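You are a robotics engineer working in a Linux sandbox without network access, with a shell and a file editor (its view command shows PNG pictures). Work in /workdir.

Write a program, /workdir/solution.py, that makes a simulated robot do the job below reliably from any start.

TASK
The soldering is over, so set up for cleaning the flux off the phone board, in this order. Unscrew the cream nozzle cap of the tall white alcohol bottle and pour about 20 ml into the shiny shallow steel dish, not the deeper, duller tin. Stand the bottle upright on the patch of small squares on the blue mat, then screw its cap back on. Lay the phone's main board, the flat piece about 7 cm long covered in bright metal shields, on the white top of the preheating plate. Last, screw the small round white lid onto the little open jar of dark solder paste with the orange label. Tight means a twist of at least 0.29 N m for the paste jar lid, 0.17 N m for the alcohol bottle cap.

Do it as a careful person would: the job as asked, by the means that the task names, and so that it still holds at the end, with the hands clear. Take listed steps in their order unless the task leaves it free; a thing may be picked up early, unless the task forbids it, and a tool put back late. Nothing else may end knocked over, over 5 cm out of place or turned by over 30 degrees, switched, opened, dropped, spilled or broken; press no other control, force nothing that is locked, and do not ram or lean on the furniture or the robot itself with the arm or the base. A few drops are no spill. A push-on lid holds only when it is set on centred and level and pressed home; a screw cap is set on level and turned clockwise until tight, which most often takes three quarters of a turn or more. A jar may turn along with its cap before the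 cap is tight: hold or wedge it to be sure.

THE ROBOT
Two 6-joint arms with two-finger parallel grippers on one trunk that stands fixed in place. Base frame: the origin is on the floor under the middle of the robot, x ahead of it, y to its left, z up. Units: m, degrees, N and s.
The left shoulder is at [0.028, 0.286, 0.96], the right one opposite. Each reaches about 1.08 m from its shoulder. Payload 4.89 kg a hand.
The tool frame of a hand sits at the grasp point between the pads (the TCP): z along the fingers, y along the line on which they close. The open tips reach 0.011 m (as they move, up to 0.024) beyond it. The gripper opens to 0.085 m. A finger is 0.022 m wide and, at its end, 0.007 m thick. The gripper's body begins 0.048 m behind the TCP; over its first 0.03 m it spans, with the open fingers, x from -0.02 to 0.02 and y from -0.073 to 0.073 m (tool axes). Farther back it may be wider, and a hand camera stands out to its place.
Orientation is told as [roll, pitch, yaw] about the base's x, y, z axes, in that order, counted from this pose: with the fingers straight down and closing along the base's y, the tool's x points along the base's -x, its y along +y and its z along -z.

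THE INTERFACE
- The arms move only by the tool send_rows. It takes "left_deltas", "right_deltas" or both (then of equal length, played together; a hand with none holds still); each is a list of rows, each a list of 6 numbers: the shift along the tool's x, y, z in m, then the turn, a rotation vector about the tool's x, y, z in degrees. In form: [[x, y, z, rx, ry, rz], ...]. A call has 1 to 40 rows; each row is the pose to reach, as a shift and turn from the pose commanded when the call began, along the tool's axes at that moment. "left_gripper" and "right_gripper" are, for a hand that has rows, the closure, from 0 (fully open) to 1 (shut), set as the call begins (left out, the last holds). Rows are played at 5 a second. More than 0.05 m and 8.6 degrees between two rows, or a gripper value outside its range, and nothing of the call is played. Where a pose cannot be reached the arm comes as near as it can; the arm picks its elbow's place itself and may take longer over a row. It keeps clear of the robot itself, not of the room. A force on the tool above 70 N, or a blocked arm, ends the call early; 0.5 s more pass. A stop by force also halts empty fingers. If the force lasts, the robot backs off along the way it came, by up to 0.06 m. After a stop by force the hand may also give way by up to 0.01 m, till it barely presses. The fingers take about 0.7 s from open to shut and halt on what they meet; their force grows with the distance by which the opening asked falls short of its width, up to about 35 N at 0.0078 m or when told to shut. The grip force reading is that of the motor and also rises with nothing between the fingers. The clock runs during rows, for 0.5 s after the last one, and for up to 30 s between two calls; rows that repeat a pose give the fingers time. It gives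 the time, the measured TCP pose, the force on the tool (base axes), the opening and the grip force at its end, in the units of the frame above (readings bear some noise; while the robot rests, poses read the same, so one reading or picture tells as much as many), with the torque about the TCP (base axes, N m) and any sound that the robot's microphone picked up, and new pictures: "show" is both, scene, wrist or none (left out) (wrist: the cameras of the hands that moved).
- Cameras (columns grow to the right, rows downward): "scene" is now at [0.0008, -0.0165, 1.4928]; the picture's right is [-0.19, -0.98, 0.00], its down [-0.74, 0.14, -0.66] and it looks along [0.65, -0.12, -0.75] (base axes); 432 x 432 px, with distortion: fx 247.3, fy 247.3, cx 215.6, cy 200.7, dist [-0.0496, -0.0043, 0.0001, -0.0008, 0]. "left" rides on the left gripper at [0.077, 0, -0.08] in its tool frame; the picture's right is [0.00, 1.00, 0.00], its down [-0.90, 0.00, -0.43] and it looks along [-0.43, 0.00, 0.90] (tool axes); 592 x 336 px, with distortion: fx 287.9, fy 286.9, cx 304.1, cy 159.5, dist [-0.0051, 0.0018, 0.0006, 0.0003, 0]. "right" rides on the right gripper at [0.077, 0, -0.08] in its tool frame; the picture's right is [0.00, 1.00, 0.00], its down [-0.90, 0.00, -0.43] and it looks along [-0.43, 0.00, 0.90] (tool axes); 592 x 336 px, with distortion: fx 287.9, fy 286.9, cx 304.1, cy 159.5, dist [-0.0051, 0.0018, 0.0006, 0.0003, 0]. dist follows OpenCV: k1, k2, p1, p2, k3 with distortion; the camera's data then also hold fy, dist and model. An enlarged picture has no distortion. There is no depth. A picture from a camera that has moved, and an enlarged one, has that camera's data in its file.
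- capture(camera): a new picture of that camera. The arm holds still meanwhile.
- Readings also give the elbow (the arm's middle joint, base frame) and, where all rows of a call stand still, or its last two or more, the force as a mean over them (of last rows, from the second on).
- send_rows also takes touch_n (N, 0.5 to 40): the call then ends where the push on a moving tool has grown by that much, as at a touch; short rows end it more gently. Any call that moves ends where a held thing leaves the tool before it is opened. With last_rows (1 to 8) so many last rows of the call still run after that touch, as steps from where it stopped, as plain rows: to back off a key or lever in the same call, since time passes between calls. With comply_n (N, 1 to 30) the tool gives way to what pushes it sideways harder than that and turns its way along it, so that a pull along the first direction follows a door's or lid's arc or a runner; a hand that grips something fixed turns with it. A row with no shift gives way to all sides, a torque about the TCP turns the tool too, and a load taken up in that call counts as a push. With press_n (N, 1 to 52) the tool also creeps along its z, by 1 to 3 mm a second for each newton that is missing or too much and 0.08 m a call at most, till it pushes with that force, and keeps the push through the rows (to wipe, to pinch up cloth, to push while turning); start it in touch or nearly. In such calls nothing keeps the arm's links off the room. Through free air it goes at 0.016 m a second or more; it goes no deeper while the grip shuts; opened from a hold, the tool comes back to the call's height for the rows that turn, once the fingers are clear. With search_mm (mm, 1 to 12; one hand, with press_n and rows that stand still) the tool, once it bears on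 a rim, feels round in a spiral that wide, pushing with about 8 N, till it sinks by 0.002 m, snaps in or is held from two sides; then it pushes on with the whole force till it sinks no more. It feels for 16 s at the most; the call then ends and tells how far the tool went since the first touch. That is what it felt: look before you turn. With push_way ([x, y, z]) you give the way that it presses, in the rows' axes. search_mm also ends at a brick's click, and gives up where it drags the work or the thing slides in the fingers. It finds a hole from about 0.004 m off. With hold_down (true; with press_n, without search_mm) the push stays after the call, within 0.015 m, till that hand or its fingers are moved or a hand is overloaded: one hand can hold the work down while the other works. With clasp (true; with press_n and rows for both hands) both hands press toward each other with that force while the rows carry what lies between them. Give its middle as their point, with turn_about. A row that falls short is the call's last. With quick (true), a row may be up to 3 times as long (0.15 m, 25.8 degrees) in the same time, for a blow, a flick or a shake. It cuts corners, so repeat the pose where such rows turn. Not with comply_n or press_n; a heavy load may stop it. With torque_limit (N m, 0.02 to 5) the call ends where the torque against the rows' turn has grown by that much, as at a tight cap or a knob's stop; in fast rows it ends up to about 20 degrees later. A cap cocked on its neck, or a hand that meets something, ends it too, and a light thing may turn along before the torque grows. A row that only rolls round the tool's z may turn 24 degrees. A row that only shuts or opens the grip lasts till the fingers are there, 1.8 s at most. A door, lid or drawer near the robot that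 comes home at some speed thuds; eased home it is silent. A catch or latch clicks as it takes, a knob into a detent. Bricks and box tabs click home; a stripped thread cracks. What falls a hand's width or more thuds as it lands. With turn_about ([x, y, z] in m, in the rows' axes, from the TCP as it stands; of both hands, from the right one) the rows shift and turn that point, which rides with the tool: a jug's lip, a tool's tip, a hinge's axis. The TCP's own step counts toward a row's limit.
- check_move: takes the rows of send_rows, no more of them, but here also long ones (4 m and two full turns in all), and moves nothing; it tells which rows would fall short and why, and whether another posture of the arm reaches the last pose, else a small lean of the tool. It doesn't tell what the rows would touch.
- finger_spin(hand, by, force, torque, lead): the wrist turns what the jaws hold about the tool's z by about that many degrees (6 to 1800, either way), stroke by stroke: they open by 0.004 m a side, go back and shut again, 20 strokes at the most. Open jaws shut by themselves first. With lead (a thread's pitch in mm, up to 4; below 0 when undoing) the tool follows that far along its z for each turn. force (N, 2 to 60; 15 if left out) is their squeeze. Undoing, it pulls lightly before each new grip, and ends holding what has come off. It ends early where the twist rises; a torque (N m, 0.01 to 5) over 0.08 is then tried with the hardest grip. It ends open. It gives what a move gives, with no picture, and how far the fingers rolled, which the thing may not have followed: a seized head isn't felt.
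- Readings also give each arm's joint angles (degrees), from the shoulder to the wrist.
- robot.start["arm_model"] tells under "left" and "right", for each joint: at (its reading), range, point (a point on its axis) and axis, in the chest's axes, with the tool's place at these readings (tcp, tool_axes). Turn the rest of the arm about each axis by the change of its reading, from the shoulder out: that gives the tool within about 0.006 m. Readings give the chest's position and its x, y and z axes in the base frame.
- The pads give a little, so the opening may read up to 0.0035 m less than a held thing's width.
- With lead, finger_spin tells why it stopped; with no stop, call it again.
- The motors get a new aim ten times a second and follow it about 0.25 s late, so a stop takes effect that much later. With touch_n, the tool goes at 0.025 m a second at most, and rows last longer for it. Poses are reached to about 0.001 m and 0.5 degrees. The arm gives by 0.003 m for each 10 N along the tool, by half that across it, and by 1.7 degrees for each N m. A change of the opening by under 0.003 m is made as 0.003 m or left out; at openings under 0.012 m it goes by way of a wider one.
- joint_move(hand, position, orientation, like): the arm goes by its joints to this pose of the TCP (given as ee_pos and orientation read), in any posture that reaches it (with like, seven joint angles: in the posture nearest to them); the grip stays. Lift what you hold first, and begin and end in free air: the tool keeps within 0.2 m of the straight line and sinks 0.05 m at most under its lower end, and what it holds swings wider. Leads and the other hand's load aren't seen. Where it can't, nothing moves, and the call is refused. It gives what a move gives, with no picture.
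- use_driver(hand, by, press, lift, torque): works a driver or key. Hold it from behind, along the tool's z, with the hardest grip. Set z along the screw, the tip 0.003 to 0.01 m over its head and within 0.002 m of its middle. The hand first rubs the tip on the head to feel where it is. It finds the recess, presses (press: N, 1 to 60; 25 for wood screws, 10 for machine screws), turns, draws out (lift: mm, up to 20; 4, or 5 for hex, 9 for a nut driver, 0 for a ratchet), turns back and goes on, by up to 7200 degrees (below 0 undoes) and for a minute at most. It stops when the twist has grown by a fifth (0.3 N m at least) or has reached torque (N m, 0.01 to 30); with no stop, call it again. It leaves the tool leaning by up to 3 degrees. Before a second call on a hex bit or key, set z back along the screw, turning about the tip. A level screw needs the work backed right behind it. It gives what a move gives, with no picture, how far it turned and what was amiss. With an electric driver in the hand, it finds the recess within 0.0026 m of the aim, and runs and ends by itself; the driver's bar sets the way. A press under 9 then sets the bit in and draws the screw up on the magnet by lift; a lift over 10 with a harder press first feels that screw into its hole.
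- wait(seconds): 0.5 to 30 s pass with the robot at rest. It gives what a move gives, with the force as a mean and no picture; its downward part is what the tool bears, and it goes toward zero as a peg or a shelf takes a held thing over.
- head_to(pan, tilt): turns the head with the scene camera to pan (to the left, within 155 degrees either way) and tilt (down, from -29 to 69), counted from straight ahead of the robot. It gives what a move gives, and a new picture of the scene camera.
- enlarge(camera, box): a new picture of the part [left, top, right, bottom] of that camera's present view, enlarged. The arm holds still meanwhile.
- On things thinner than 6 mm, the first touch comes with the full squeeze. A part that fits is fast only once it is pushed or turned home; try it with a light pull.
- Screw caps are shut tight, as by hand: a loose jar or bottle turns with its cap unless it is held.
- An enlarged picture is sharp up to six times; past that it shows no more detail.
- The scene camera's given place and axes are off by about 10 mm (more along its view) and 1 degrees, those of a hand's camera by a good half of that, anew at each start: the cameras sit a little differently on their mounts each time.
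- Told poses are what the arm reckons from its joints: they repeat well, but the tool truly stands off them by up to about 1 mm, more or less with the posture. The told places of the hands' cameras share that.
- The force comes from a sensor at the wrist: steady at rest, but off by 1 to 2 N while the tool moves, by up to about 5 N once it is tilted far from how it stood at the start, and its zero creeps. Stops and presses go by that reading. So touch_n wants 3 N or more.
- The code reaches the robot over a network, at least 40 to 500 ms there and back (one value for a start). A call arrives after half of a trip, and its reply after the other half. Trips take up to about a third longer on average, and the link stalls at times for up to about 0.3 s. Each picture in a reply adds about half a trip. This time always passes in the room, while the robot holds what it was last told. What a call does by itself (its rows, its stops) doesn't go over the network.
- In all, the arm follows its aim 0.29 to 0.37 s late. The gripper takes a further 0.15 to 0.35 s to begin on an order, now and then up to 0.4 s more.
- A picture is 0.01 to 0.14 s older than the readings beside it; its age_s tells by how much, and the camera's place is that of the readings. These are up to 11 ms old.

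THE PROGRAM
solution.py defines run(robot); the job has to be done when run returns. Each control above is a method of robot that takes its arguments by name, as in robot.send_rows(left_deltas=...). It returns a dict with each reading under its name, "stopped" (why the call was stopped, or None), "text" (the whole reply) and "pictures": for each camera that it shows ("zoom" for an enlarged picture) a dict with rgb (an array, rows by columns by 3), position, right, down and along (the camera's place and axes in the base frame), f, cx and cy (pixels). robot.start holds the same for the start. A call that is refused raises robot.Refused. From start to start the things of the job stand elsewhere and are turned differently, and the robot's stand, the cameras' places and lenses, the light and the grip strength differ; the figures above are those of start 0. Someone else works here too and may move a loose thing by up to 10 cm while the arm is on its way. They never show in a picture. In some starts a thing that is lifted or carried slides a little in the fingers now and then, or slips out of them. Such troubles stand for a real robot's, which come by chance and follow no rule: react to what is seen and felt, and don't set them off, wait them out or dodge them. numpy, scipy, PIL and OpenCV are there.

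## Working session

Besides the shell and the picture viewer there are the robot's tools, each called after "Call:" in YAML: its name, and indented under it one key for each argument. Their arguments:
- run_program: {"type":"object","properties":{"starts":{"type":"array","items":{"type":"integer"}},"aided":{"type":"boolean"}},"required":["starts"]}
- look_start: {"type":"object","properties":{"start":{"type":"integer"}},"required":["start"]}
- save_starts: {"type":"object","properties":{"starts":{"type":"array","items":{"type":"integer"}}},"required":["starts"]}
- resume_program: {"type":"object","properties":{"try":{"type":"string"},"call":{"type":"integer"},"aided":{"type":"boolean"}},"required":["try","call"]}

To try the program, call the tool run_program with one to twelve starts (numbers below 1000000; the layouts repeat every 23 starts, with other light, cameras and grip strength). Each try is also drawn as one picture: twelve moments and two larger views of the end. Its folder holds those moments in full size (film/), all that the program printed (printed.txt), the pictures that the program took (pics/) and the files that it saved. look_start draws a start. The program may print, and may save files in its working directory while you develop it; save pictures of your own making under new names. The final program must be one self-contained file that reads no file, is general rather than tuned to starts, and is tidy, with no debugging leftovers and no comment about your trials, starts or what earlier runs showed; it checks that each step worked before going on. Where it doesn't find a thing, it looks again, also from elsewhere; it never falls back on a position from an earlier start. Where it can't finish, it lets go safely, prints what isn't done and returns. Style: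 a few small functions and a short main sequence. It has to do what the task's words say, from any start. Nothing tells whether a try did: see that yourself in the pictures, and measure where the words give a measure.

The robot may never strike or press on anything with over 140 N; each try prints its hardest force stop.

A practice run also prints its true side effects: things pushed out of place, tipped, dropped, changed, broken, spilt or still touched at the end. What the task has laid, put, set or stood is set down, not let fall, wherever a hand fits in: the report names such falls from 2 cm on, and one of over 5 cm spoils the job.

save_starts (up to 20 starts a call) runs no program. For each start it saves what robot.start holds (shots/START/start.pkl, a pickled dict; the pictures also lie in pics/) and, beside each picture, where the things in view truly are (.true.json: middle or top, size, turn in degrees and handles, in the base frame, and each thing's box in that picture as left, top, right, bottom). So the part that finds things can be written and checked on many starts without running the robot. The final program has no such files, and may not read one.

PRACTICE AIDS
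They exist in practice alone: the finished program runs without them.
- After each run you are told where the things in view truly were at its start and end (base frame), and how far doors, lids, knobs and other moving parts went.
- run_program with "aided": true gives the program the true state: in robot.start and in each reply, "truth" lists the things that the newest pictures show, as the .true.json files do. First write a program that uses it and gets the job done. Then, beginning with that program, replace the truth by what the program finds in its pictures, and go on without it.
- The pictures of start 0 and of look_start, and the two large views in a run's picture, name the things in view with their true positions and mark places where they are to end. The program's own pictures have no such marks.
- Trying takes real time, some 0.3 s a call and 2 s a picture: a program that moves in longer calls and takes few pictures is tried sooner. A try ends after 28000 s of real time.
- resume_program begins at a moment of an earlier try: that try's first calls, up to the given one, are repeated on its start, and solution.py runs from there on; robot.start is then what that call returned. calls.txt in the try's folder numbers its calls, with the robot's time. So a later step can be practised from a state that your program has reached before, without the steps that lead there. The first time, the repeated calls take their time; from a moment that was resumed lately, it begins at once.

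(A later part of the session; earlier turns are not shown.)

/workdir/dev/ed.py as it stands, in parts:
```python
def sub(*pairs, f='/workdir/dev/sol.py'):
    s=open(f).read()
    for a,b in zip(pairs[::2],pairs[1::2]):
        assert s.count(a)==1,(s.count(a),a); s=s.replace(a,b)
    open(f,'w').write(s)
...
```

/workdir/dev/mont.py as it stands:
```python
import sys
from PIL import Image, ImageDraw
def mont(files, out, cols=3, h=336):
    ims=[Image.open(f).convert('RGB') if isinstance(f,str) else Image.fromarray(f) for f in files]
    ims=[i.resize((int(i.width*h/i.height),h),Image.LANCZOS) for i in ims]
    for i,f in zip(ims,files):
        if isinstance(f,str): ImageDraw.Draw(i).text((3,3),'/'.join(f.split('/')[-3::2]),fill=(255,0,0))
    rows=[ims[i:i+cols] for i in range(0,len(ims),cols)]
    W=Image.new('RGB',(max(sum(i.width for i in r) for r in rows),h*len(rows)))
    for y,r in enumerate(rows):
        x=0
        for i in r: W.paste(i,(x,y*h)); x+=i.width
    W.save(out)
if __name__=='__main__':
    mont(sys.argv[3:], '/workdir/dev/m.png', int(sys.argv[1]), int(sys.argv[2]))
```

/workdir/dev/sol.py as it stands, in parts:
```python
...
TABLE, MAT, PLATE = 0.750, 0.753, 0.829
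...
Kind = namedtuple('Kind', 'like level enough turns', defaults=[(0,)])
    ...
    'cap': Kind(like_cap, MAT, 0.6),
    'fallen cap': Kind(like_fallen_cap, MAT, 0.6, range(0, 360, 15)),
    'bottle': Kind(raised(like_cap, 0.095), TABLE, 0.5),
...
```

```bash
cd /workdir/dev; sed -n 640,1000p sol.py
```

```text
    arm.check_hold(BOTTLE_WIDTH)
    upright = hand_axes(0, SIDEWAYS)
    view = View(arm.look().picture, (np.zeros(3), upright), arm.mount, arm.white)
    fits = [search(KINDS['mouth'], [view], np.array([0.008, 0, -drop]), 0.012) for drop in np.arange(0.05, 0.09, 0.002)]
    foot, score = max(fits, key=lambda fit: fit[1])
    check(score > KINDS['mouth'].enough, 'the bottle does not sit right in the fingers')
    return upright.T @ foot[:3]


def pouring_pose(dish, foot, bearing, tilt):
    """The hand's pose that tips the bottle by tilt with its lip over the dish and its body clear of the rim."""
    lip = foot + hand_axes(0, SIDEWAYS).T @ [0.009, 0, MOUTH_HEIGHT]
    rise = max(MOUTH_HEIGHT * np.cos(np.radians(tilt)), 0) + 0.0105 * np.sin(np.radians(tilt))
    axes = hand_axes(bearing, SIDEWAYS + tilt)
    return dish - 0.008 * heading(bearing) + (0.047 + rise) * Z - axes @ lip, axes


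def tip_bottle(arm, dish, foot, tilt, rest=0):
    now = arm.dip - SIDEWAYS
    poses = [pouring_pose(dish, foot, arm.bearing, step) for step in np.linspace(now, tilt, int(abs(tilt - now) / 6) + 3)]
    arm.follow(poses + poses[-1:] * rest)


def line_up(bench):
    """Brings the bottle over the dish and the left camera beside it; gives the dish, the foot and the dish's box."""
    left, right = bench.left, bench.right
    for _ in range(4):
        dish = bench.places['dish']
        bearing = left.side_bearing(dish + 0.2 * Y)
        left.travel(at(dish - 0.21 * heading(bearing), 0.97), bearing, SIDEWAYS)
        bearing = right.side_bearing(dish)
        right.lift_to(TABLE + 0.1)
        right.travel(pouring_pose(dish, bottle_foot(right), bearing, 0)[0], bearing, pace=0.025)
        left.move(at(left.place, 0.835), pace=0.025)
        foot = bottle_foot(right)
        tip_bottle(right, dish, foot, 40)
        seen = bench.find(left, 'dish')
        if apart(seen, dish) < 0.02 and left.place[2] < 0.9:
            u, v = left.look().pixels(seen + 0.02 * Z + 0.045 * np.r_[ROUND + 0.25 * Z, ROUND])
            return dish, foot, [int(u.min()), max(int(v.min()), 0), int(u.max()), int(v.max())]
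        tip_bottle(right, dish, foot, 0)
    raise Trouble('the bottle could not be brought over the dish')


def pour(bench):
    """Tips the bottle in ever smaller steps till the level in the dish has risen by the dose."""
    left, right = bench.left, bench.right
    regain(bench)
    (dish, foot, box), tilt, poured = line_up(bench), 50, 0
    try:
        while tilt < 112:
            view = left.look(box)
            if not bench.spot('dish', [view], bench.places['dish'], 0.008, ease=0.7):
                raise Slipped('the dish is no longer under the bottle')
            level = liquid_level(view, bench.places['dish'])
            bench.first_level = bench.first_level or level
            poured = (level - bench.first_level) * ML_PER_METRE
            if poured > DOSE - 1.5:
                break
            tilt += np.clip((DOSE - poured) / ML_PER_DEGREE, 0.5, 3)
            tip_bottle(right, dish, foot, tilt, rest=12)
    finally:
        tip_bottle(right, dish, foot, 0)
    check(poured > 0.8 * DOSE, f'only about {poured:.0f} ml went into the dish')


def stand_bottle(bench):
    """Stands the bottle where the patch leaves the hands most room, and holds it there."""
    left, right = bench.left, bench.right
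    patch = bench.places['patch']
    regain(bench)
    left.lift_to(CRUISE)
    right.lift_to(MAT + 0.1)
    left.look_from(at(patch + 0.05 * Y, 0.98), 90, DOWN)
    others = np.array([bench.find(left, 'jar'), bench.find(left, 'lid'), bench.places['board']])
    left.move(at(patch + 0.12 * Y, 0.98))
    spots = [patch + [x, -0.018, 0] for x in np.linspace(-0.058, 0.058, 21)]
    spot = max(spots, key=lambda s: min(0.11, apart(others, s)) - 0.05 * apart(s, patch))
    bearing = right.side_bearing(spot)
    axes = hand_axes(bearing, SIDEWAYS)
    right.travel(spot + 0.045 * Z - axes @ bottle_foot(right), bearing, pace=0.025)
    if abs(right.touch_down((spot - axes @ bottle_foot(right))[2])) > 0.006:
        right.travel(at(spot - 0.12 * Y, MAT + 0.1), pace=0.025)
        raise Slipped('the bottle does not come down on the patch')
    right.grip(BOTTLE_WIDTH + 0.008)
    right.move(spot - 0.008 * heading(bearing) + 0.056 * Z, pace=0.008)
    right.grasp(BOTTLE_WIDTH)
    check(bench.spot('mouth', [right.look()], spot, 0.01), 'the bottle does not look upright')


def cap_bottle(bench):
    left, right = bench.left, bench.right
    if not left.holds():
        stand_bottle(bench)
    bottle = bench.places['mouth'] + bench.arm_offset
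    left.travel(bottle + 0.15 * Z, right.bearing + 45, DOWN)
    left.check_hold(CAP_WIDTH)
    left.touch_down(bottle[2] + 0.124)
    left.feel_in()
    regrip(left, CAP_WIDTH, right.bearing + 45, at(left.place, bottle[2] + 0.1225))
    twist, turned = screw(left, CAP_WIDTH, right.bearing + 45, right.bearing - 45, 1.6 * CAP_TWIST, 7)
    check(twist > 1.15 * CAP_TWIST and turned > 150, 'the cap does not screw down tight')
    left.grip(0.04)
    left.park()
    right.grip(0.065)
    right.move(right.place - 0.07 * heading(right.bearing) + 0.035 * Z, pace=0.015)
    check(bench.spot('bottle', [right.look()], bottle, 0.008), 'the bottle does not stand with its cap on')
    right.lift_to(CRUISE)


def free_lane(bench):
    """Where the board can be slid sideways to, and on to the front edge from, well clear of the dish."""
    board, patch = bench.places['board'], bench.places['patch']

    def merit(corner):
        way = np.r_[np.linspace(board, corner), np.linspace(corner, corner - 0.3 * X)]
        return min(apart(way, bench.places['dish']), 0.08) - 0.01 * apart(corner, board)

    return max((np.array([board[0], patch[1] - y, TABLE]) for y in np.arange(0.12, 0.34, 0.005)), key=merit)


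def feel_edge(bench):
    """How far ahead the front edge of the bench is, felt with the fingers."""
    right = bench.right
    right.grip(0.048)
    right.travel(np.array([bench.places['patch'][0] - 0.18, free_lane(bench)[1], TABLE + 0.012]), 180, DOWN)
    check(right.move(right.place + 0.035 * X, pace=0.002, touch_n=4), 'the edge of the bench is not to be felt')
    edge = right.place[0] + 0.011
    right.move(right.place - 0.01 * X)
    return edge


def slide_board(bench, edge):
    """Slides the board, too thin to be lifted off the bench, till its wide end stands out over the edge."""
    right = bench.right
    for _ in range(10):
        right.grip(0.048)
        board = bench.approach(right, 'board', lambda: (bench.turns['board'] - 60) % 180 + 150, DOWN,
                               [(0, 0.11), (0, 0.06), (0, 0.032)])
        bearing = right.bearing + (240 - bench.turns['board']) % 360 - 150
        if abs(board[0] - edge - 0.013) < 0.003 and abs(bearing - right.bearing) < 6:
            return board
        corner = free_lane(bench)
        if abs(right.touch_down(board[2] + 0.021)) < 0.004:
            with suppress(Slipped):
                right.move(right.place + 0.001 * Z)
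                right.grip(BOARD_WIDTH + 0.004)
                right.grip(BOARD_WIDTH - 0.0008)
                right.move(bearing=min(bearing, 335), swing=5)
                for goal in [corner, [edge + 0.013, corner[1]]] * int(bearing < 335):
                    right.move(at(goal, right.place[2]), pace=0.008)
            bench.places['board'] = at(right.place, TABLE)
    raise Trouble('the board does not slide to the edge')


def carry_board(bench, edge):
    """Takes the board by the end that stands out over the edge and lays it on the plate."""
    right, plate = bench.right, bench.places['plate']
    board = slide_board(bench, edge)
    right.travel(np.array([edge - 0.0135, board[1], TABLE + 0.014]), 180)
    right.grasp(BOARD_WIDTH, squeeze=0.006)
    right.lift_to(TABLE + 0.033, pace=0.007)
    right.move(right.place + [0.02, 0, 0.025], pace=0.015)
    right.check_hold(BOARD_WIDTH)
    right.travel(plate + 0.08 * Z, dip=105, pace=0.03)
    right.check_hold(BOARD_WIDTH)
    right.move(plate + [-0.025, 0, 0.036], dip=82, pace=0.01)
    right.touch_down(plate[2] + 0.024)


def lay_board(bench):
    right, plate = bench.right, bench.places['plate']
    edge = feel_edge(bench)
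    for _ in range(4):
        with suppress(Slipped):
            carry_board(bench, edge)
        bench.places['board'] = at(np.minimum(right.place, plate + [-0.22, 1, 0]), TABLE)
        right.grip(0.055)
        right.lift_to(CRUISE)
        if bench.spot('board', [right.look_from(at(plate, CRUISE), 180, DOWN)], plate, 0.035):
            return right.park()
    raise Trouble('the board is not on the plate')


def off_bottle(bench, name):
    """A bearing at which the left hand's camera faces away from the bottle over a thing."""
    return np.clip((bearing_of(bench.places[name] - bench.places['bottle']) + 30) % 360 - 30, 30, 270)


def start_lid(bench):
    """Sets the lid on the jar and turns it till its thread holds, so that the jar comes up with it."""
    left = bench.left
    left.grip(0.048)
    bench.approach(left, 'lid', lambda: off_bottle(bench, 'lid'), DOWN, [(0, 0.19), (0, 0.07), (0, 0.0242)])
    left.grasp(LID_WIDTH, squeeze=0.003)
    for miss in (0, 0, 0.002, -0.002, 0.004, -0.004):
        jar = bench.approach(left, 'jar', lambda: off_bottle(bench, 'jar') + 22, DOWN, [(0.035, 0.072), (0.02, 0.07)])
        left.check_hold(LID_WIDTH)
        left.move(at(jar + miss * heading(left.bearing), left.place[2]), pace=0.01)
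        if abs(left.touch_down(jar[2] + 0.051)) < 0.006:
            left.grasp(LID_WIDTH)
            screw(left, LID_WIDTH, left.bearing, left.bearing - 45, LID_TWIST, 4)
            with suppress(Slipped):
                left.lift_to(jar[2] + 0.095, pace=0.008)
                left.move(left.place - 0.02 * heading(left.bearing))
            if not bench.spot('jar', [left.look()], jar, 0.012):
                return
    raise Trouble('the lid does not take on the jar')


def retake_jar(bench):
    left = bench.left
    bench.places['closed jar'] = bench.ground(left.place)
    left.grip(0.048)
    jar = bench.approach(left, 'closed jar', lambda: off_bottle(bench, 'closed jar'), DOWN,
                         [(0, 0.19), (0, 0.1), (0, 0.05)])
    left.grasp(LID_WIDTH)
    left.travel(at(bench.places['jar'], jar[2] + 0.095), pace=0.02)


def way_past_bottle(bench):
    """The way from the jar's place to one that the right arm can reach clear of the bottle and the plate."""
    jar, bottle, patch = (bench.places[name] for name in ('jar', 'bottle', 'patch'))
    along, nearer = heading(bench.right.side_bearing(jar) + np.array([6, 96]))
    gap = (jar - bottle) @ nearer
    side = -1 if gap < 0 and bottle[0] < patch[0] + 0.008 else 1
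    detour = [bottle + 0.11 * along] if side * gap < 0 else []
    return [jar, *detour, jar + (0.11 * side - gap) * nearer]


def tighten_lid(bench):
    """Holds the jar, which hangs from its lid in the left hand, and turns the lid tight."""
    left, right = bench.left, bench.right
    place, bearing = left.place, right.side_bearing(left.place) + 6
    beside = place - 0.1 * heading(bearing) - 0.01 * Z
    left.move(bearing=bearing + 40)
    right.grip(0.055)
    right.travel(beside, bearing, 22)
    right.move(place - 0.011 * heading(bearing) - 0.043 * Z, pace=0.012)
    right.grasp(JAR_WIDTH)
    twist, _ = screw(left, LID_WIDTH, bearing + 40, bearing - 40, 1.4 * LID_TWIST, 7)
    check(twist > 1.15 * LID_TWIST, 'the lid does not get tight')
    regrip(left, LID_WIDTH, bearing + 40)
    right.grip(0.055)
    right.move(beside, pace=0.015)
    right.park()


def close_jar(bench):
    left = bench.left
    if not left.holds():
        retake_jar(bench)
    jar, turn, way = bench.places['jar'], left.bearing, way_past_bottle(bench)
    for place in way[1:]:
        left.move(at(place, left.place[2]), pace=0.02)
    tighten_lid(bench)
    left.move(bearing=turn)
    for place in way[-2::-1]:
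        left.move(at(place, left.place[2]), pace=0.02)
    check(abs(left.touch_down(jar[2] + 0.05)) < 0.008, 'the jar does not come down on the mat')
    left.grip(0.05)
    check(bench.spot('closed jar', [left.look_from(left.place + 0.06 * Z)], jar, 0.01), 'the jar does not look closed')
    left.park()


def look_round(bench):
    bench.left.park()
    bench.right.park()
    bench.survey(bench.left, ['patch', 'lid', 'jar'])
    bench.survey(bench.right, ['bottle', 'dish', 'board', 'plate'])


def let_go(arm):
    """Sets what the hand carries down where it took it, and takes the hand away."""
    if arm.holds() and not arm.move(arm.place - 0.005 * Z, pace=0.001, touch_n=4):
        place, bearing, dip = arm.last_grasp
        if apart(arm.place, place) > 0.01:
            arm.move(arm.place + 0.04 * Z, dip=dip)
            arm.travel(at(place, CRUISE), bearing)
        arm.move(at(arm.place, TABLE + 0.014), pace=0.005, touch_n=5)
    arm.grip(min(arm.read('grip_width') + 0.02, 0.085))
    arm.move(arm.place - 0.12 * hand_axes(arm.bearing, arm.dip)[:, 2], pace=0.015)
    arm.park()


def run(robot):
    bench = Bench(robot)
    steps = [look_round, take_bottle, unscrew_cap, pour, stand_bottle, cap_bottle, lay_board, start_lid, close_jar]
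    for done, step in enumerate(steps):
        try:
            persist(step, bench)
        except (Trouble, robot.Refused) as trouble:
            print(f'Stopped: {trouble}. Not done:', ', '.join(rest.__name__.replace('_', ' ') for rest in steps[done:]))
            for arm in (bench.right, bench.left):
                with suppress(Trouble, robot.Refused):
                    let_go(arm)
            return
    print('The bench is set up.')
```

```bash
cd /workdir/dev; cat mk.sh harness.py x8.py; cat ed.py; cat L.py
```

```text
#!/bin/bash
cd /workdir/dev; cat sol.py harness.py "$@" > /workdir/solution.py; python -c "import sys; sys.path.insert(0,'/workdir'); import solution"


# ======== development harness (not part of the solution)
import pickle as _pk, sys as _sys, time as _time, traceback as _tb
_run, _search, _level, _mount, _white = run, search, liquid_level, fit_mount, fit_white
_LOG = []
def _where():
    f, names = _sys._getframe(2), []
    while f:
        if f.f_globals is globals() and not f.f_code.co_name.startswith(('_', '<')) and f.f_code.co_name not in ('call', 'run', 'follow'): names.append(f'{f.f_code.co_name}:{f.f_lineno}')
        f = f.f_back
    return names[::-1]
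class _Proxy:
    n = 0
    def __init__(s, robot): s.r = robot; s.start = robot.start; s.Refused = robot.Refused
    def __getattr__(s, name):
        def _call(**k):
            rep = getattr(s.r, name)(**k); _Proxy.n += 1
            for p in (rep.get('pictures') or {}).values(): p['n'] = _Proxy.n
            _LOG.append(dict(kind='call', n=_Proxy.n, name=name, where=_where(), args={a: (v[-1], len(v)) if a.endswith('deltas') else v for a, v in k.items()},
                             extra=[l for l in rep['text'].split('\n') if not l.startswith(('left_', 'right_', 'chest', 'head', 't:', 'truth'))],
                             **{a: v for a, v in rep.items() if a not in ('pictures', 'text')}))
            return rep
        return _call
def search(kind, views, centre, span):
    t = _time.process_time(); found, score = _search(kind, views, centre, span)
    _LOG.append(dict(kind='search', n=_Proxy.n, name=[k for k, v in KINDS.items() if v is kind][0], where=_where(), views=[(v.picture.get('n'), v.tool) for v in views], centre=centre, span=span, found=found, score=score, cpu=_time.process_time() - t))
    return found, score
def _logged(kind, f):
    def _g(*a):
        v = f(*a); _LOG.append(dict(kind=kind, n=_Proxy.n, value=v)); return v
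    return _g
liquid_level, fit_mount, fit_white = _logged('level', _level), _logged('mount', _mount), _logged('white', _white)
_let_go = let_go
def let_go(arm):
    if arm.hand == 'right':
        print('AT', _Proxy.n, [f'{f.name}:{f.lineno}' for f in _tb.extract_tb(_sys.exc_info()[2])][1:])
        _LOG.append(dict(kind='exc', n=_Proxy.n, value=_tb.format_exc()))
    _let_go(arm)
def run(robot):
    try: _run(_Proxy(robot))
    except Exception as e:
        print('EXC', repr(e)[:150], [f'{f.name}:{f.lineno}' for f in _tb.extract_tb(e.__traceback__)][2:])
        _LOG.append(dict(kind='exc', n=_Proxy.n, value=_tb.format_exc()))
    _pk.dump(_LOG, open('log.pkl', 'wb'))

# practice of the recoveries: the harness itself opens a hand at a chosen moment
_PLANS = PLANS
_plain = Link.play
_seen = {}
def _play(self, hand, poses, **options):
    w = [x.split(':')[0] for x in _where()]
    for plan in list(_todo):
        fn, count, who = plan
        if fn in w and not options:
            _seen[plan] = _seen.get(plan, 0) + 1
            if _seen[plan] >= count and self.readings[who + '_finger_force'] > 5 and 'slide_board' not in w and 'screw' not in w:
                _todo.remove(plan); width = self.readings[who + '_grip_width']
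                for g in (width + 0.008, width - 0.012):
                    self.call('send_rows', **{who + '_deltas': [[0] * 6] * 8, who + '_gripper': 1 - g / 0.085})
                print('dropped', plan, 'at', _Proxy.n)
                raise Slipped('practice drop')
    return _plain(self, hand, poses, **options)
Link.play = _play
_run0 = _run
def _run(robot):
    global _todo
    _todo = list(_PLANS[int(abs(robot.start['left_ee_pos'][0]) * 1e4 + abs(robot.start['right_ee_pos'][1]) * 1e4) % len(_PLANS)])
    _run0(robot)
def sub(*pairs, f='/workdir/dev/sol.py'):
    s=open(f).read()
    for a,b in zip(pairs[::2],pairs[1::2]):
        assert s.count(a)==1,(s.count(a),a); s=s.replace(a,b)
    open(f,'w').write(s)
def between(a,b,new,f='/workdir/dev/sol.py'):
    s=open(f).read(); assert s.count(a)==1,(s.count(a),a); i=s.index(a); j=s.index(b,i+1) if b else len(s); open(f,'w').write(s[:i]+new+s[j:])
import pickle, glob, re, sys, numpy as np, json, cv2
from PIL import Image
from mont import mont
import sol
from sol import *
np.set_printoptions(precision=1, suppress=True, linewidth=220)
NAME=dict(patch='mat screw grid',lid='paste jar lid',jar='solder paste jar',bottle='alcohol bottle',mouth='alcohol bottle',dish='steel dipping dish',board='phone main board',plate='preheating plate top',cap='alcohol bottle cap'); NAME['fallen cap']=NAME['cap']; NAME['closed jar']=NAME['jar']
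class Run:
    def __init__(s,d):
        s.d=d.rstrip('/'); s.id=s.d.split('/')[-1]; s.L=pickle.load(open(s.d+'/log.pkl','rb')); s.calls={e['n']:e for e in s.L if e['kind']=='call'}
        T={}; R={}
        for e in s.L:
            if e['kind']=='call':
                e['fresh']={t['name']:t for t in e.get('truth') or []}; T={**T,**e['fresh']}; R={**R,**{k:v for k,v in e.items() if k.startswith(('left_','right_')) or k=='t'}}
            e['T']=T; e['R']=R
        s.cal={}
        for e in s.L:
            if e['kind']=='mount': h=s.calls[e['n']]['args'].get('camera'); m=e['value']
            if e['kind']=='white': s.cal[h]=m,e['value']
    def pic(s,n):
        f=sorted(glob.glob(f'{s.d}/pics/*.png'),key=lambda f:int(f.split('/')[-1].split('_')[0]))[3+[k for k,e in s.calls.items() if e['name'] in('capture','enlarge')].index(n)]; p=json.load(open(f[:-4]+'.json')); p['rgb']=np.array(Image.open(f).convert('RGB')); p['file']=f; return p
    def pose(s,n,h): R=s.calls[n]['R']; return np.array(R[h+'_ee_pos']),tool_axes(R[h+'_orientation'])
    def view(s,n): h=s.calls[n]['args']['camera']; return View(s.pic(n),s.pose(n,h),*s.cal[h])
    def of(s,kind,where='',name=None): return [e for e in s.L if e['kind']==kind and where in ' '.join(e.get('where',[])) and name in (None,e.get('name'))]
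def tc(e,n):
    t=e['T'].get(NAME.get(n,n)); return np.full(3,np.nan) if t is None else np.array(t.get('centre',t.get('top')))
def runs(*pats): return [Run(d) for p in pats for d in sorted(glob.glob(f'/workdir/runs/{p}' if 'start' in p else f'/workdir/runs/{p}_*'),key=lambda d:(d.split('_')[0],int(d.split('start')[1]))) if glob.glob(d+'/log.pkl')]
def over(v,*P,k=2,box=None,g=.8):
    im=cv2.resize(np.uint8((v.picture['rgb']/255.)**g*255),None,fx=k,fy=k,interpolation=cv2.INTER_CUBIC)
    for Q,c in zip(P,[(255,0,0),(0,255,0),(255,255,0)]):
        for u,w in zip(*v.pixels(Q.reshape(-1,3))): cv2.circle(im,(int(u*k+k/2),int(w*k+k/2)),1,c,-1)
    return im if box is None else im[box[1]*k:box[3]*k,box[0]*k:box[2]*k]
def line(e):
    if e['kind']=='search': return f"{e['n']} ? {e['name']} span {e['span']} err {(e['found'][:2]-tc(e,e['name'])[:2])*1000} turn {e['found'][3]:.0f} score {e['score']:.2f} cpu {e['cpu']:.1f}"
    if e['kind']!='call': return f"{e['n']} {e['kind']} {e['value']*1000 if e['kind'] in('mount','level') else e['value']}"
    a=e['args']; h='left' if 'left_deltas' in a else 'right' if 'right_deltas' in a else a.get('camera',a.get('hand','left')); R=e['R']
    o={k:round(v,2) for k,v in a.items() if isinstance(v,(int,float))}
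    return f"{e['n']} t{R['t']:.0f} {e['where'][0]} {e['where'][-1].split(':')[0]} {h[0]} {np.array(R[h+'_ee_pos'])*1000} {np.array(R[h+'_orientation'])} F{np.array(R[h+'_force'])} Tz {R[h+'_torque'][2]} w{R[h+'_grip_width']*1000:.1f}/{R[h+'_finger_force']} {o or ''} {(e.get('stopped') or '')[:22]}"
def short(t):
    for a,b in [('touch_n','tn'),('_gripper',''),('stopped in row','STOP'),(' play',''),("'",''),('[ ','['),(' ]',']')]: t=t.replace(a,b)
    return re.sub(' +',' ',t)
if __name__=='__main__':
    for r in runs(sys.argv[1]):
        print(r.id)
        if sys.argv[2]=='s':
            for e in r.L:
                if e['kind'] not in('call','exc'): print(line(e))
        else:
            a,b=map(int,sys.argv[2:4])
            if a<0: a,b=len(r.calls)+a,9999
            for e in r.L:
                if a<=e['n']<=b and e['kind']!='exc':
                    print(short(line(e)))
                    for n in sys.argv[4:]:
                        t=e.get('fresh',{}).get(NAME[n])
                        if t and e['name']!='send_rows': print('      ',n,np.array(t['centre'])*1000,t.get('yaw'),t.get('tilt'))
```

```bash
cd /workdir/dev; python - <<'E'
from ed import *
sub("Kind(like_fallen_cap, MAT, 0.6,","Kind(like_fallen_cap, MAT, 0.53,")
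E
./mk.sh; cat sl.py tw.py; ls /workdir/runs | tail -20; df -h /workdir | tail -1
```

```text
from L import *
# changes of held things in the hand
for r in runs(*sys.argv[1:]):
    last={}; o=[]
    for n,e in r.calls.items():
        for h,names in (('right',('bottle','board')),('left',('cap','lid'))):
            if h+'_ee_pos' not in e['R']: continue
            if e['R'][h+'_finger_force']<8: last.pop(h,None); continue
            P,A=r.pose(n,h)
            for nm in names:
                b=e['fresh'].get(NAME[nm])
                if b and e['name']!='send_rows' and np.linalg.norm(b['centre']-P)<.04:
                    q=A.T@(b['centre']-P)*1000
                    if h in last and np.linalg.norm(q-last[h])>2: o.append(short(f"{n} {nm} {q-last[h]}"))
                    last[h]=q
        for x in e['extra']:
            if 'sound' in x or 'left the tool' in x: o.append(f"{n} {e['where'][-1]} {x[:60]}")
    print(r.id,'; '.join(o))
from L import *
for r in runs(*sys.argv[1:]):
    o=[]
    for w in ('unscrew','cap_bottle','start_lid','tighten_lid'):
        c=[e for e in r.of('call',w) if 'screw' in ' '.join(e['where']) and 'left_deltas' in e['args']]
        if not c: continue
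        a=sum(e['args']['left_deltas'][0][5] for e in c if e['left_finger_force']>8)
        o.append(f"{w[:5]} {a:.0f}° Tz {max(abs(e['left_torque'][2]) for e in c):.2f} dz {1000*(c[-1]['left_ee_pos'][2]-c[0]['left_ee_pos'][2]):.1f} F {max(np.hypot(*e['left_force'][:2]) for e in c):.0f}/{max(e['left_force'][2] for e in c):.0f}")
    lv=[e['value'] for e in r.L if e['kind']=='level']
    print(r.id[2:],'%.1f ml'%((lv[-1]-lv[0])*3420) if lv else '',*o,sep=' | ')
028_start88
028_start89
028_start91
029_start114
029_start69
029_start89
029_start91
030_start100
030_start101
030_start102
030_start110
030_start113
030_start114
030_start81
030_start85
030_start89
030_start94
030_start97
030_start99
031_start110
/dev/vda        252G  3.7G   78G   5% /
```

Call:
run_program:
  starts: [110,94,115,116,117,118]
  aided: true

```text
start 110: the program ran to its end; ended at 613 s after 370 calls; force stops 0; side effects: none; picture: runs/032_start110/film.png
truly, at the start (base frame, m): alcohol bottle middle [0.405, -0.159, 0.803], turned -44.0 degrees; steel dipping dish middle [0.568, -0.058, 0.764], turned 68.0 degrees; mat screw grid top [0.499, 0.124, 0.753], turned -90.0 degrees; phone main board middle [0.476, -0.023, 0.751], turned 20.0 degrees; preheating plate top top [0.755, -0.11, 0.829], turned -90.0 degrees; solder paste jar middle [0.543, 0.184, 0.768], turned -131.0 degrees; preheating plate switch middle [0.667, -0.19, 0.775], turned to -0.0 degrees (shut 0.0, open 44.0); scrap shield middle [0.605, -0.224, 0.755], turned 0.0 degrees; scrap tin middle [0.605, -0.21, 0.768], turned -90.0 degrees; scrap shield middle [0.617, -0.203, 0.755], turned 120.0 degrees; scrap shield middle [0.593, -0.203, 0.755], turned -120.0 degrees; marker pen middle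 [0.603, 0.222, 0.757], turned -1.0 degrees; plate temperature dial middle [0.67, -0.134, 0.779], turned to 0.0 degrees (shut 0.0, open 270.0); iron stand middle [0.685, 0.215, 0.772], turned -90.0 degrees; paste jar lid middle [0.47, 0.19, 0.757], turned -90.0 degrees; tweezers arm middle [0.627, 0.261, 0.757], turned to -0.0 degrees (shut 0.0, open 3.0)
truly, at the end (base frame, m): alcohol bottle middle [0.5, 0.105, 0.806], turned -49.0 degrees; steel dipping dish middle [0.568, -0.058, 0.764], turned 68.0 degrees; mat screw grid top [0.499, 0.124, 0.753], turned -90.0 degrees; phone main board middle [0.748, -0.11, 0.83], turned 90.0 degrees; preheating plate top top [0.755, -0.11, 0.829], turned -90.0 degrees; solder paste jar middle [0.544, 0.185, 0.768], turned -180.0 degrees; charging board middle [0.527, 0.364, 0.754], turned -90.0 degrees; steel spatula middle [0.508, 0.407, 0.755], turned 128.0 degrees; crumpled tissue middle [0.5, 0.44, 0.76]; flux syringe middle [0.462, 0.328, 0.762], turned 118.0 degrees; flex cable middle [0.533, 0.339, 0.755], turned -90.0 degrees; shield plate middle [0.607, 0.403, 0.754], turned -90.0 degrees; toothbrush middle [0.425, 0.417, 0.758], turned 129.0 degrees; flux syringe cap middle [0.429, 0.31, 0.762], turned 118.0 degrees; loudspeaker module middle [0.596, 0.442, 0.754], turned -90.0 degrees; phone battery middle [0.517, 0.27, 0.76], turned -91.0 degrees
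truly, parts that move: preheating plate switch turns from 0 (shut) to 44 (open) degrees: -0 at the start, -0 to -0 on the way, -0 at the end; plate temperature dial turns from 0 (shut) to 270 (open) degrees: 0 at the start, 0 to 0 on the way, 0 at the end; tweezers arm turns from 0 (shut) to 3 (open) degrees: -0 at the start, -0 to -0 on the way, -0 at the end
The bench is set up.

start 94: the program ran to its end; ended at 359 s after 249 calls; force stops 0; side effects: alcohol bottle tipped; spilled 19 ml or g; something was spilt; picture: runs/032_start94/film.png
truly, at the start (base frame, m): alcohol bottle middle [0.453, -0.032, 0.803], turned 75.0 degrees; steel dipping dish middle [0.646, -0.078, 0.764], turned 130.0 degrees; mat screw grid top [0.549, 0.124, 0.753], turned -90.0 degrees; phone main board middle [0.575, 0.013, 0.751], turned 175.0 degrees; preheating plate top top [0.805, -0.11, 0.829], turned -90.0 degrees; solder paste jar middle [0.459, 0.108, 0.768], turned 164.0 degrees; alcohol bottle cap middle [0.453, -0.032, 0.865], turned 75.0 degrees; paste jar lid middle [0.52, 0.19, 0.757], turned -90.0 degrees; phone battery middle [0.567, 0.27, 0.76], turned -91.0 degrees; opened phone middle [0.579, 0.268, 0.757], turned -91.0 degrees; plastic pry pick middle [0.495, 0.25, 0.753], turned -90.0 degrees; marker pen middle [0.653, 0.222, 0.757], turned -1.0 degrees; earpiece speaker middle [0.504, 0.298, 0.754], turned -89.0 degrees; stencil case middle [0.462, 0.25, 0.754], turned -90.0 degrees; scrap tin middle [0.655, -0.21, 0.768], turned -90.0 degrees; marker pen cap middle [0.653, 0.272, 0.757], turned -1.0 degrees
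truly, at the end (base frame, m): alcohol bottle middle [0.501, -0.052, 0.77], turned 70.0 degrees; steel dipping dish middle [0.646, -0.078, 0.764], turned 130.0 degrees; mat screw grid top [0.549, 0.124, 0.753], turned -90.0 degrees; phone main board middle [0.575, 0.013, 0.751], turned 175.0 degrees; preheating plate top top [0.805, -0.11, 0.829], turned -90.0 degrees; solder paste jar middle [0.459, 0.108, 0.768], turned 164.0 degrees; flux syringe middle [0.512, 0.328, 0.762], turned 118.0 degrees; grey screwdriver middle [0.479, 0.343, 0.761], turned 125.0 degrees; toothbrush middle [0.475, 0.417, 0.758], turned 129.0 degrees; crumpled tissue middle [0.55, 0.44, 0.76]; phone battery middle [0.567, 0.27, 0.76], turned -91.0 degrees; opened phone middle [0.579, 0.268, 0.757], turned -91.0 degrees; plastic pry pick middle [0.495, 0.25, 0.753], turned -90.0 degrees; focus knob middle [0.611, 0.674, 0.965], turned to -0.2 degrees (shut -300.0, open 300.0); stencil case middle [0.462, 0.25, 0.754], turned -90.0 degrees; board holder middle [0.51, 0.573, 0.769], turned -64.0 degrees
truly, parts that move: plate temperature dial turns from 0 (shut) to 270 (open) degrees: 0 at the start, 0 to 0 on the way, 0 at the end; preheating plate switch turns from 0 (shut) to 44 (open) degrees: -0 at the start, -0 to -0 on the way, -0 at the end; tweezers arm turns from 0 (shut) to 3 (open) degrees: -0 at the start, -0 to -0 on the way, -0 at the end; focus knob turns from -300 (shut) to 300 (open) degrees: -0.2 at the start, -0.2 to -0.2 on the way, -0.2 at the end
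Stopped: the hand could not get to the cap. Not done: pour, stand bottle, cap bottle, lay board, start lid, close jar
AT 235 ['persist:42', 'pour:687', 'regain:635', 'fetch_cap:623', 'approach:528']

start 115: the program ran to its end; ended at 717 s after 372 calls; force stops 0; side effects: none; picture: runs/032_start115/film.png
truly, at the start (base frame, m): alcohol bottle middle [0.468, -0.113, 0.803], turned 81.0 degrees; steel dipping dish middle [0.625, -0.109, 0.764], turned -157.0 degrees; mat screw grid top [0.549, 0.074, 0.753], turned -90.0 degrees; phone main board middle [0.57, -0.258, 0.751], turned -22.0 degrees; preheating plate top top [0.805, -0.16, 0.829], turned -90.0 degrees; solder paste jar middle [0.532, 0.082, 0.768], turned -82.0 degrees; phone battery middle [0.567, 0.22, 0.76], turned -91.0 degrees; opened phone middle [0.579, 0.218, 0.757], turned -91.0 degrees; scrap tin middle [0.655, -0.26, 0.768], turned -90.0 degrees; scrap shield middle [0.655, -0.274, 0.755], turned 0.0 degrees; marker pen cap middle [0.653, 0.222, 0.757], turned -1.0 degrees; flux syringe middle [0.512, 0.278, 0.762], turned 118.0 degrees; vibration motor middle [0.631, 0.257, 0.754], turned -90.0 degrees; marker pen middle [0.653, 0.172, 0.757], turned -1.0 degrees; scrap shield middle [0.643, -0.253, 0.755], turned -120.0 degrees; paste jar lid middle [0.52, 0.14, 0.757], turned -90.0 degrees
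truly, at the end (base frame, m): alcohol bottle middle [0.607, 0.058, 0.806], turned 84.0 degrees; steel dipping dish middle [0.625, -0.109, 0.764], turned -157.0 degrees; mat screw grid top [0.549, 0.074, 0.753], turned -90.0 degrees; phone main board middle [0.801, -0.163, 0.83], turned 92.0 degrees; preheating plate top top [0.805, -0.16, 0.829], turned -90.0 degrees; solder paste jar middle [0.476, 0.064, 0.768], turned -140.0 degrees; crumpled tissue middle [0.55, 0.39, 0.76]; toothbrush middle [0.475, 0.367, 0.758], turned 129.0 degrees; steel spatula middle [0.558, 0.357, 0.755], turned 128.0 degrees; flux syringe middle [0.512, 0.278, 0.762], turned 118.0 degrees; charging board middle [0.577, 0.314, 0.754], turned -90.0 degrees; grey screwdriver middle [0.479, 0.293, 0.761], turned 125.0 degrees; flex cable middle [0.583, 0.289, 0.755], turned -90.0 degrees; board holder middle [0.51, 0.523, 0.769], turned -64.0 degrees; black screwdriver middle [0.594, 0.534, 0.768], turned -174.0 degrees; loudspeaker module middle [0.646, 0.392, 0.754], turned -90.0 degrees
truly, parts that move: preheating plate switch turns from 0 (shut) to 44 (open) degrees: -0 at the start, -0 to -0 on the way, -0 at the end; tweezers arm turns from 0 (shut) to 3 (open) degrees: -0 at the start, -0 to -0 on the way, -0 at the end; plate temperature dial turns from 0 (shut) to 270 (open) degrees: 0 at the start, 0 to 0 on the way, 0 at the end
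The bench is set up.

start 116: the program ran to its end; ended at 686 s after 335 calls; force stops 0; side effects: none; picture: runs/032_start116/film.png
truly, at the start (base frame, m): alcohol bottle middle [0.499, -0.096, 0.803], turned 145.0 degrees; steel dipping dish middle [0.618, -0.066, 0.764], turned 57.0 degrees; mat screw grid top [0.549, 0.124, 0.753], turned -90.0 degrees; phone main board middle [0.548, -0.175, 0.751], turned -141.0 degrees; preheating plate top top [0.805, -0.11, 0.829], turned -90.0 degrees; solder paste jar middle [0.427, 0.158, 0.769], turned 32.0 degrees; scrap tin middle [0.655, -0.21, 0.768], turned -90.0 degrees; scrap shield middle [0.655, -0.224, 0.755], turned 0.0 degrees; scrap shield middle [0.643, -0.203, 0.755], turned -120.0 degrees; preheating plate switch middle [0.717, -0.19, 0.775], turned to -0.0 degrees (shut 0.0, open 44.0); scrap shield middle [0.667, -0.203, 0.755], turned 120.0 degrees; alcohol bottle cap middle [0.499, -0.096, 0.865], turned 145.0 degrees; marker pen middle [0.653, 0.222, 0.757], turned -1.0 degrees; phone battery middle [0.567, 0.27, 0.76], turned -91.0 degrees; plate temperature dial middle [0.72, -0.134, 0.779], turned to 0.0 degrees (shut 0.0, open 270.0); marker pen cap middle [0.653, 0.272, 0.757], turned -1.0 degrees
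truly, at the end (base frame, m): alcohol bottle middle [0.598, 0.108, 0.806], turned 156.0 degrees; steel dipping dish middle [0.618, -0.066, 0.764], turned 57.0 degrees; mat screw grid top [0.549, 0.124, 0.753], turned -90.0 degrees; phone main board middle [0.803, -0.11, 0.83], turned 91.0 degrees; preheating plate top top [0.805, -0.11, 0.829], turned -90.0 degrees; solder paste jar middle [0.428, 0.158, 0.769], turned -15.0 degrees; flux syringe middle [0.512, 0.328, 0.762], turned 118.0 degrees; grey screwdriver middle [0.479, 0.343, 0.761], turned 125.0 degrees; toothbrush middle [0.475, 0.417, 0.758], turned 129.0 degrees; crumpled tissue middle [0.55, 0.44, 0.76]; flux syringe cap middle [0.479, 0.31, 0.762], turned 118.0 degrees; earpiece speaker middle [0.504, 0.298, 0.754], turned -89.0 degrees; phone battery middle [0.567, 0.27, 0.76], turned -91.0 degrees; opened phone middle [0.579, 0.268, 0.757], turned -91.0 degrees; vibration motor middle [0.631, 0.307, 0.754], turned -90.0 degrees; plastic pry pick middle [0.495, 0.25, 0.753], turned -90.0 degrees
truly, parts that move: preheating plate switch turns from 0 (shut) to 44 (open) degrees: -0 at the start, -0 to -0 on the way, -0 at the end; plate temperature dial turns from 0 (shut) to 270 (open) degrees: 0 at the start, 0 to 0 on the way, 0 at the end; tweezers arm turns from 0 (shut) to 3 (open) degrees: -0 at the start, -0 to -0 on the way, -0 at the end; focus knob turns from -300 (shut) to 300 (open) degrees: -0.2 at the start, -0.2 to -0.2 on the way, -0.2 at the end
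The bench is set up.

start 117: the program ran to its end; ended at 615 s after 334 calls; force stops 0; side effects: none; picture: runs/032_start117/film.png
truly, at the start (base frame, m): alcohol bottle middle [0.453, -0.032, 0.803], turned 75.0 degrees; steel dipping dish middle [0.646, -0.078, 0.764], turned 130.0 degrees; mat screw grid top [0.549, 0.124, 0.753], turned -90.0 degrees; phone main board middle [0.575, 0.013, 0.751], turned 175.0 degrees; preheating plate top top [0.805, -0.11, 0.829], turned -90.0 degrees; solder paste jar middle [0.459, 0.108, 0.768], turned 164.0 degrees; phone battery middle [0.567, 0.27, 0.76], turned -91.0 degrees; opened phone middle [0.579, 0.268, 0.757], turned -91.0 degrees; alcohol bottle cap middle [0.453, -0.032, 0.865], turned 75.0 degrees; flux syringe middle [0.512, 0.328, 0.762], turned 118.0 degrees; paste jar lid middle [0.52, 0.19, 0.757], turned -90.0 degrees; plastic pry pick middle [0.495, 0.25, 0.753], turned -90.0 degrees; flux syringe cap middle [0.479, 0.31, 0.762], turned 118.0 degrees; earpiece speaker middle [0.504, 0.298, 0.754], turned -89.0 degrees; stencil case middle [0.462, 0.25, 0.754], turned -90.0 degrees; grey screwdriver middle [0.479, 0.343, 0.761], turned 125.0 degrees
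truly, at the end (base frame, m): alcohol bottle middle [0.605, 0.108, 0.806], turned 76.0 degrees; steel dipping dish middle [0.646, -0.078, 0.764], turned 130.0 degrees; mat screw grid top [0.549, 0.124, 0.753], turned -90.0 degrees; phone main board middle [0.799, -0.109, 0.83], turned 91.0 degrees; preheating plate top top [0.805, -0.11, 0.829], turned -90.0 degrees; solder paste jar middle [0.458, 0.107, 0.768], turned 107.0 degrees; flux syringe middle [0.512, 0.328, 0.762], turned 118.0 degrees; toothbrush middle [0.475, 0.417, 0.758], turned 129.0 degrees; crumpled tissue middle [0.55, 0.44, 0.76]; grey screwdriver middle [0.479, 0.343, 0.761], turned 125.0 degrees; flex cable middle [0.583, 0.339, 0.755], turned -90.0 degrees; earpiece speaker middle [0.504, 0.298, 0.754], turned -89.0 degrees; phone battery middle [0.567, 0.27, 0.76], turned -91.0 degrees; opened phone middle [0.579, 0.268, 0.757], turned -91.0 degrees; vibration motor middle [0.631, 0.307, 0.754], turned -90.0 degrees; focus knob middle [0.611, 0.674, 0.965], turned to -0.2 degrees (shut -300.0, open 300.0)
truly, parts that move: plate temperature dial turns from 0 (shut) to 270 (open) degrees: 0 at the start, 0 to 0 on the way, 0 at the end; preheating plate switch turns from 0 (shut) to 44 (open) degrees: -0 at the start, -0 to -0 on the way, -0 at the end; tweezers arm turns from 0 (shut) to 3 (open) degrees: -0 at the start, -0 to -0 on the way, -0 at the end; focus knob turns from -300 (shut) to 300 (open) degrees: -0.2 at the start, -0.2 to -0.2 on the way, -0.2 at the end
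The bench is set up.

start 118: the program ran to its end; ended at 278 s after 167 calls; force stops 0; side effects: none; picture: runs/032_start118/film.png
truly, at the start (base frame, m): alcohol bottle middle [0.635, -0.011, 0.803], turned 0.0 degrees; steel dipping dish middle [0.629, 0.08, 0.764], turned -127.0 degrees; mat screw grid top [0.549, 0.174, 0.753], turned -90.0 degrees; phone main board middle [0.475, -0.062, 0.751], turned 124.0 degrees; preheating plate top top [0.805, -0.06, 0.829], turned -90.0 degrees; solder paste jar middle [0.425, 0.165, 0.769], turned 52.0 degrees; alcohol bottle cap middle [0.635, -0.011, 0.865], turned 0.0 degrees; scrap tin middle [0.655, -0.16, 0.768], turned -90.0 degrees; scrap shield middle [0.643, -0.153, 0.755], turned -120.0 degrees; scrap shield middle [0.655, -0.174, 0.755], turned 0.0 degrees; scrap shield middle [0.667, -0.153, 0.755], turned 120.0 degrees; plate temperature dial middle [0.72, -0.084, 0.779], turned to 0.0 degrees (shut 0.0, open 270.0); preheating plate switch middle [0.717, -0.14, 0.775], turned to -0.0 degrees (shut 0.0, open 44.0); marker pen middle [0.653, 0.272, 0.757], turned -1.0 degrees; phone battery middle [0.567, 0.32, 0.76], turned -91.0 degrees; opened phone middle [0.579, 0.318, 0.757], turned -91.0 degrees
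truly, at the end (base frame, m): alcohol bottle middle [0.588, 0.165, 0.806], turned 18.0 degrees; steel dipping dish middle [0.629, 0.08, 0.764], turned -127.0 degrees; mat screw grid top [0.549, 0.174, 0.753], turned -90.0 degrees; phone main board middle [0.475, -0.062, 0.751], turned 124.0 degrees; preheating plate top top [0.805, -0.06, 0.829], turned -90.0 degrees; solder paste jar middle [0.425, 0.165, 0.769], turned 52.0 degrees; flux syringe middle [0.512, 0.378, 0.762], turned 118.0 degrees; grey screwdriver middle [0.479, 0.393, 0.761], turned 125.0 degrees; phone battery middle [0.567, 0.32, 0.76], turned -91.0 degrees; flex cable middle [0.583, 0.389, 0.755], turned -90.0 degrees; opened phone middle [0.579, 0.318, 0.757], turned -91.0 degrees; toothbrush middle [0.475, 0.467, 0.758], turned 129.0 degrees; plastic pry pick middle [0.495, 0.3, 0.753], turned -90.0 degrees; crumpled tissue middle [0.55, 0.49, 0.76]; stencil case middle [0.462, 0.3, 0.754], turned -90.0 degrees; paste jar lid middle [0.52, 0.24, 0.757], turned -90.0 degrees
truly, parts that move: plate temperature dial turns from 0 (shut) to 270 (open) degrees: 0 at the start, 0 to 0 on the way, 0 at the end; preheating plate switch turns from 0 (shut) to 44 (open) degrees: -0 at the start, -0 to -0 on the way, -0 at the end; tweezers arm turns from 0 (shut) to 3 (open) degrees: -0 at the start, -0 to -0 on the way, -0 at the end
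Stopped: the bottle does not look upright. Not done: stand bottle, cap bottle, lay board, start lid, close jar
AT 151 ['persist:42', 'stand_bottle:727', 'check:35']
```

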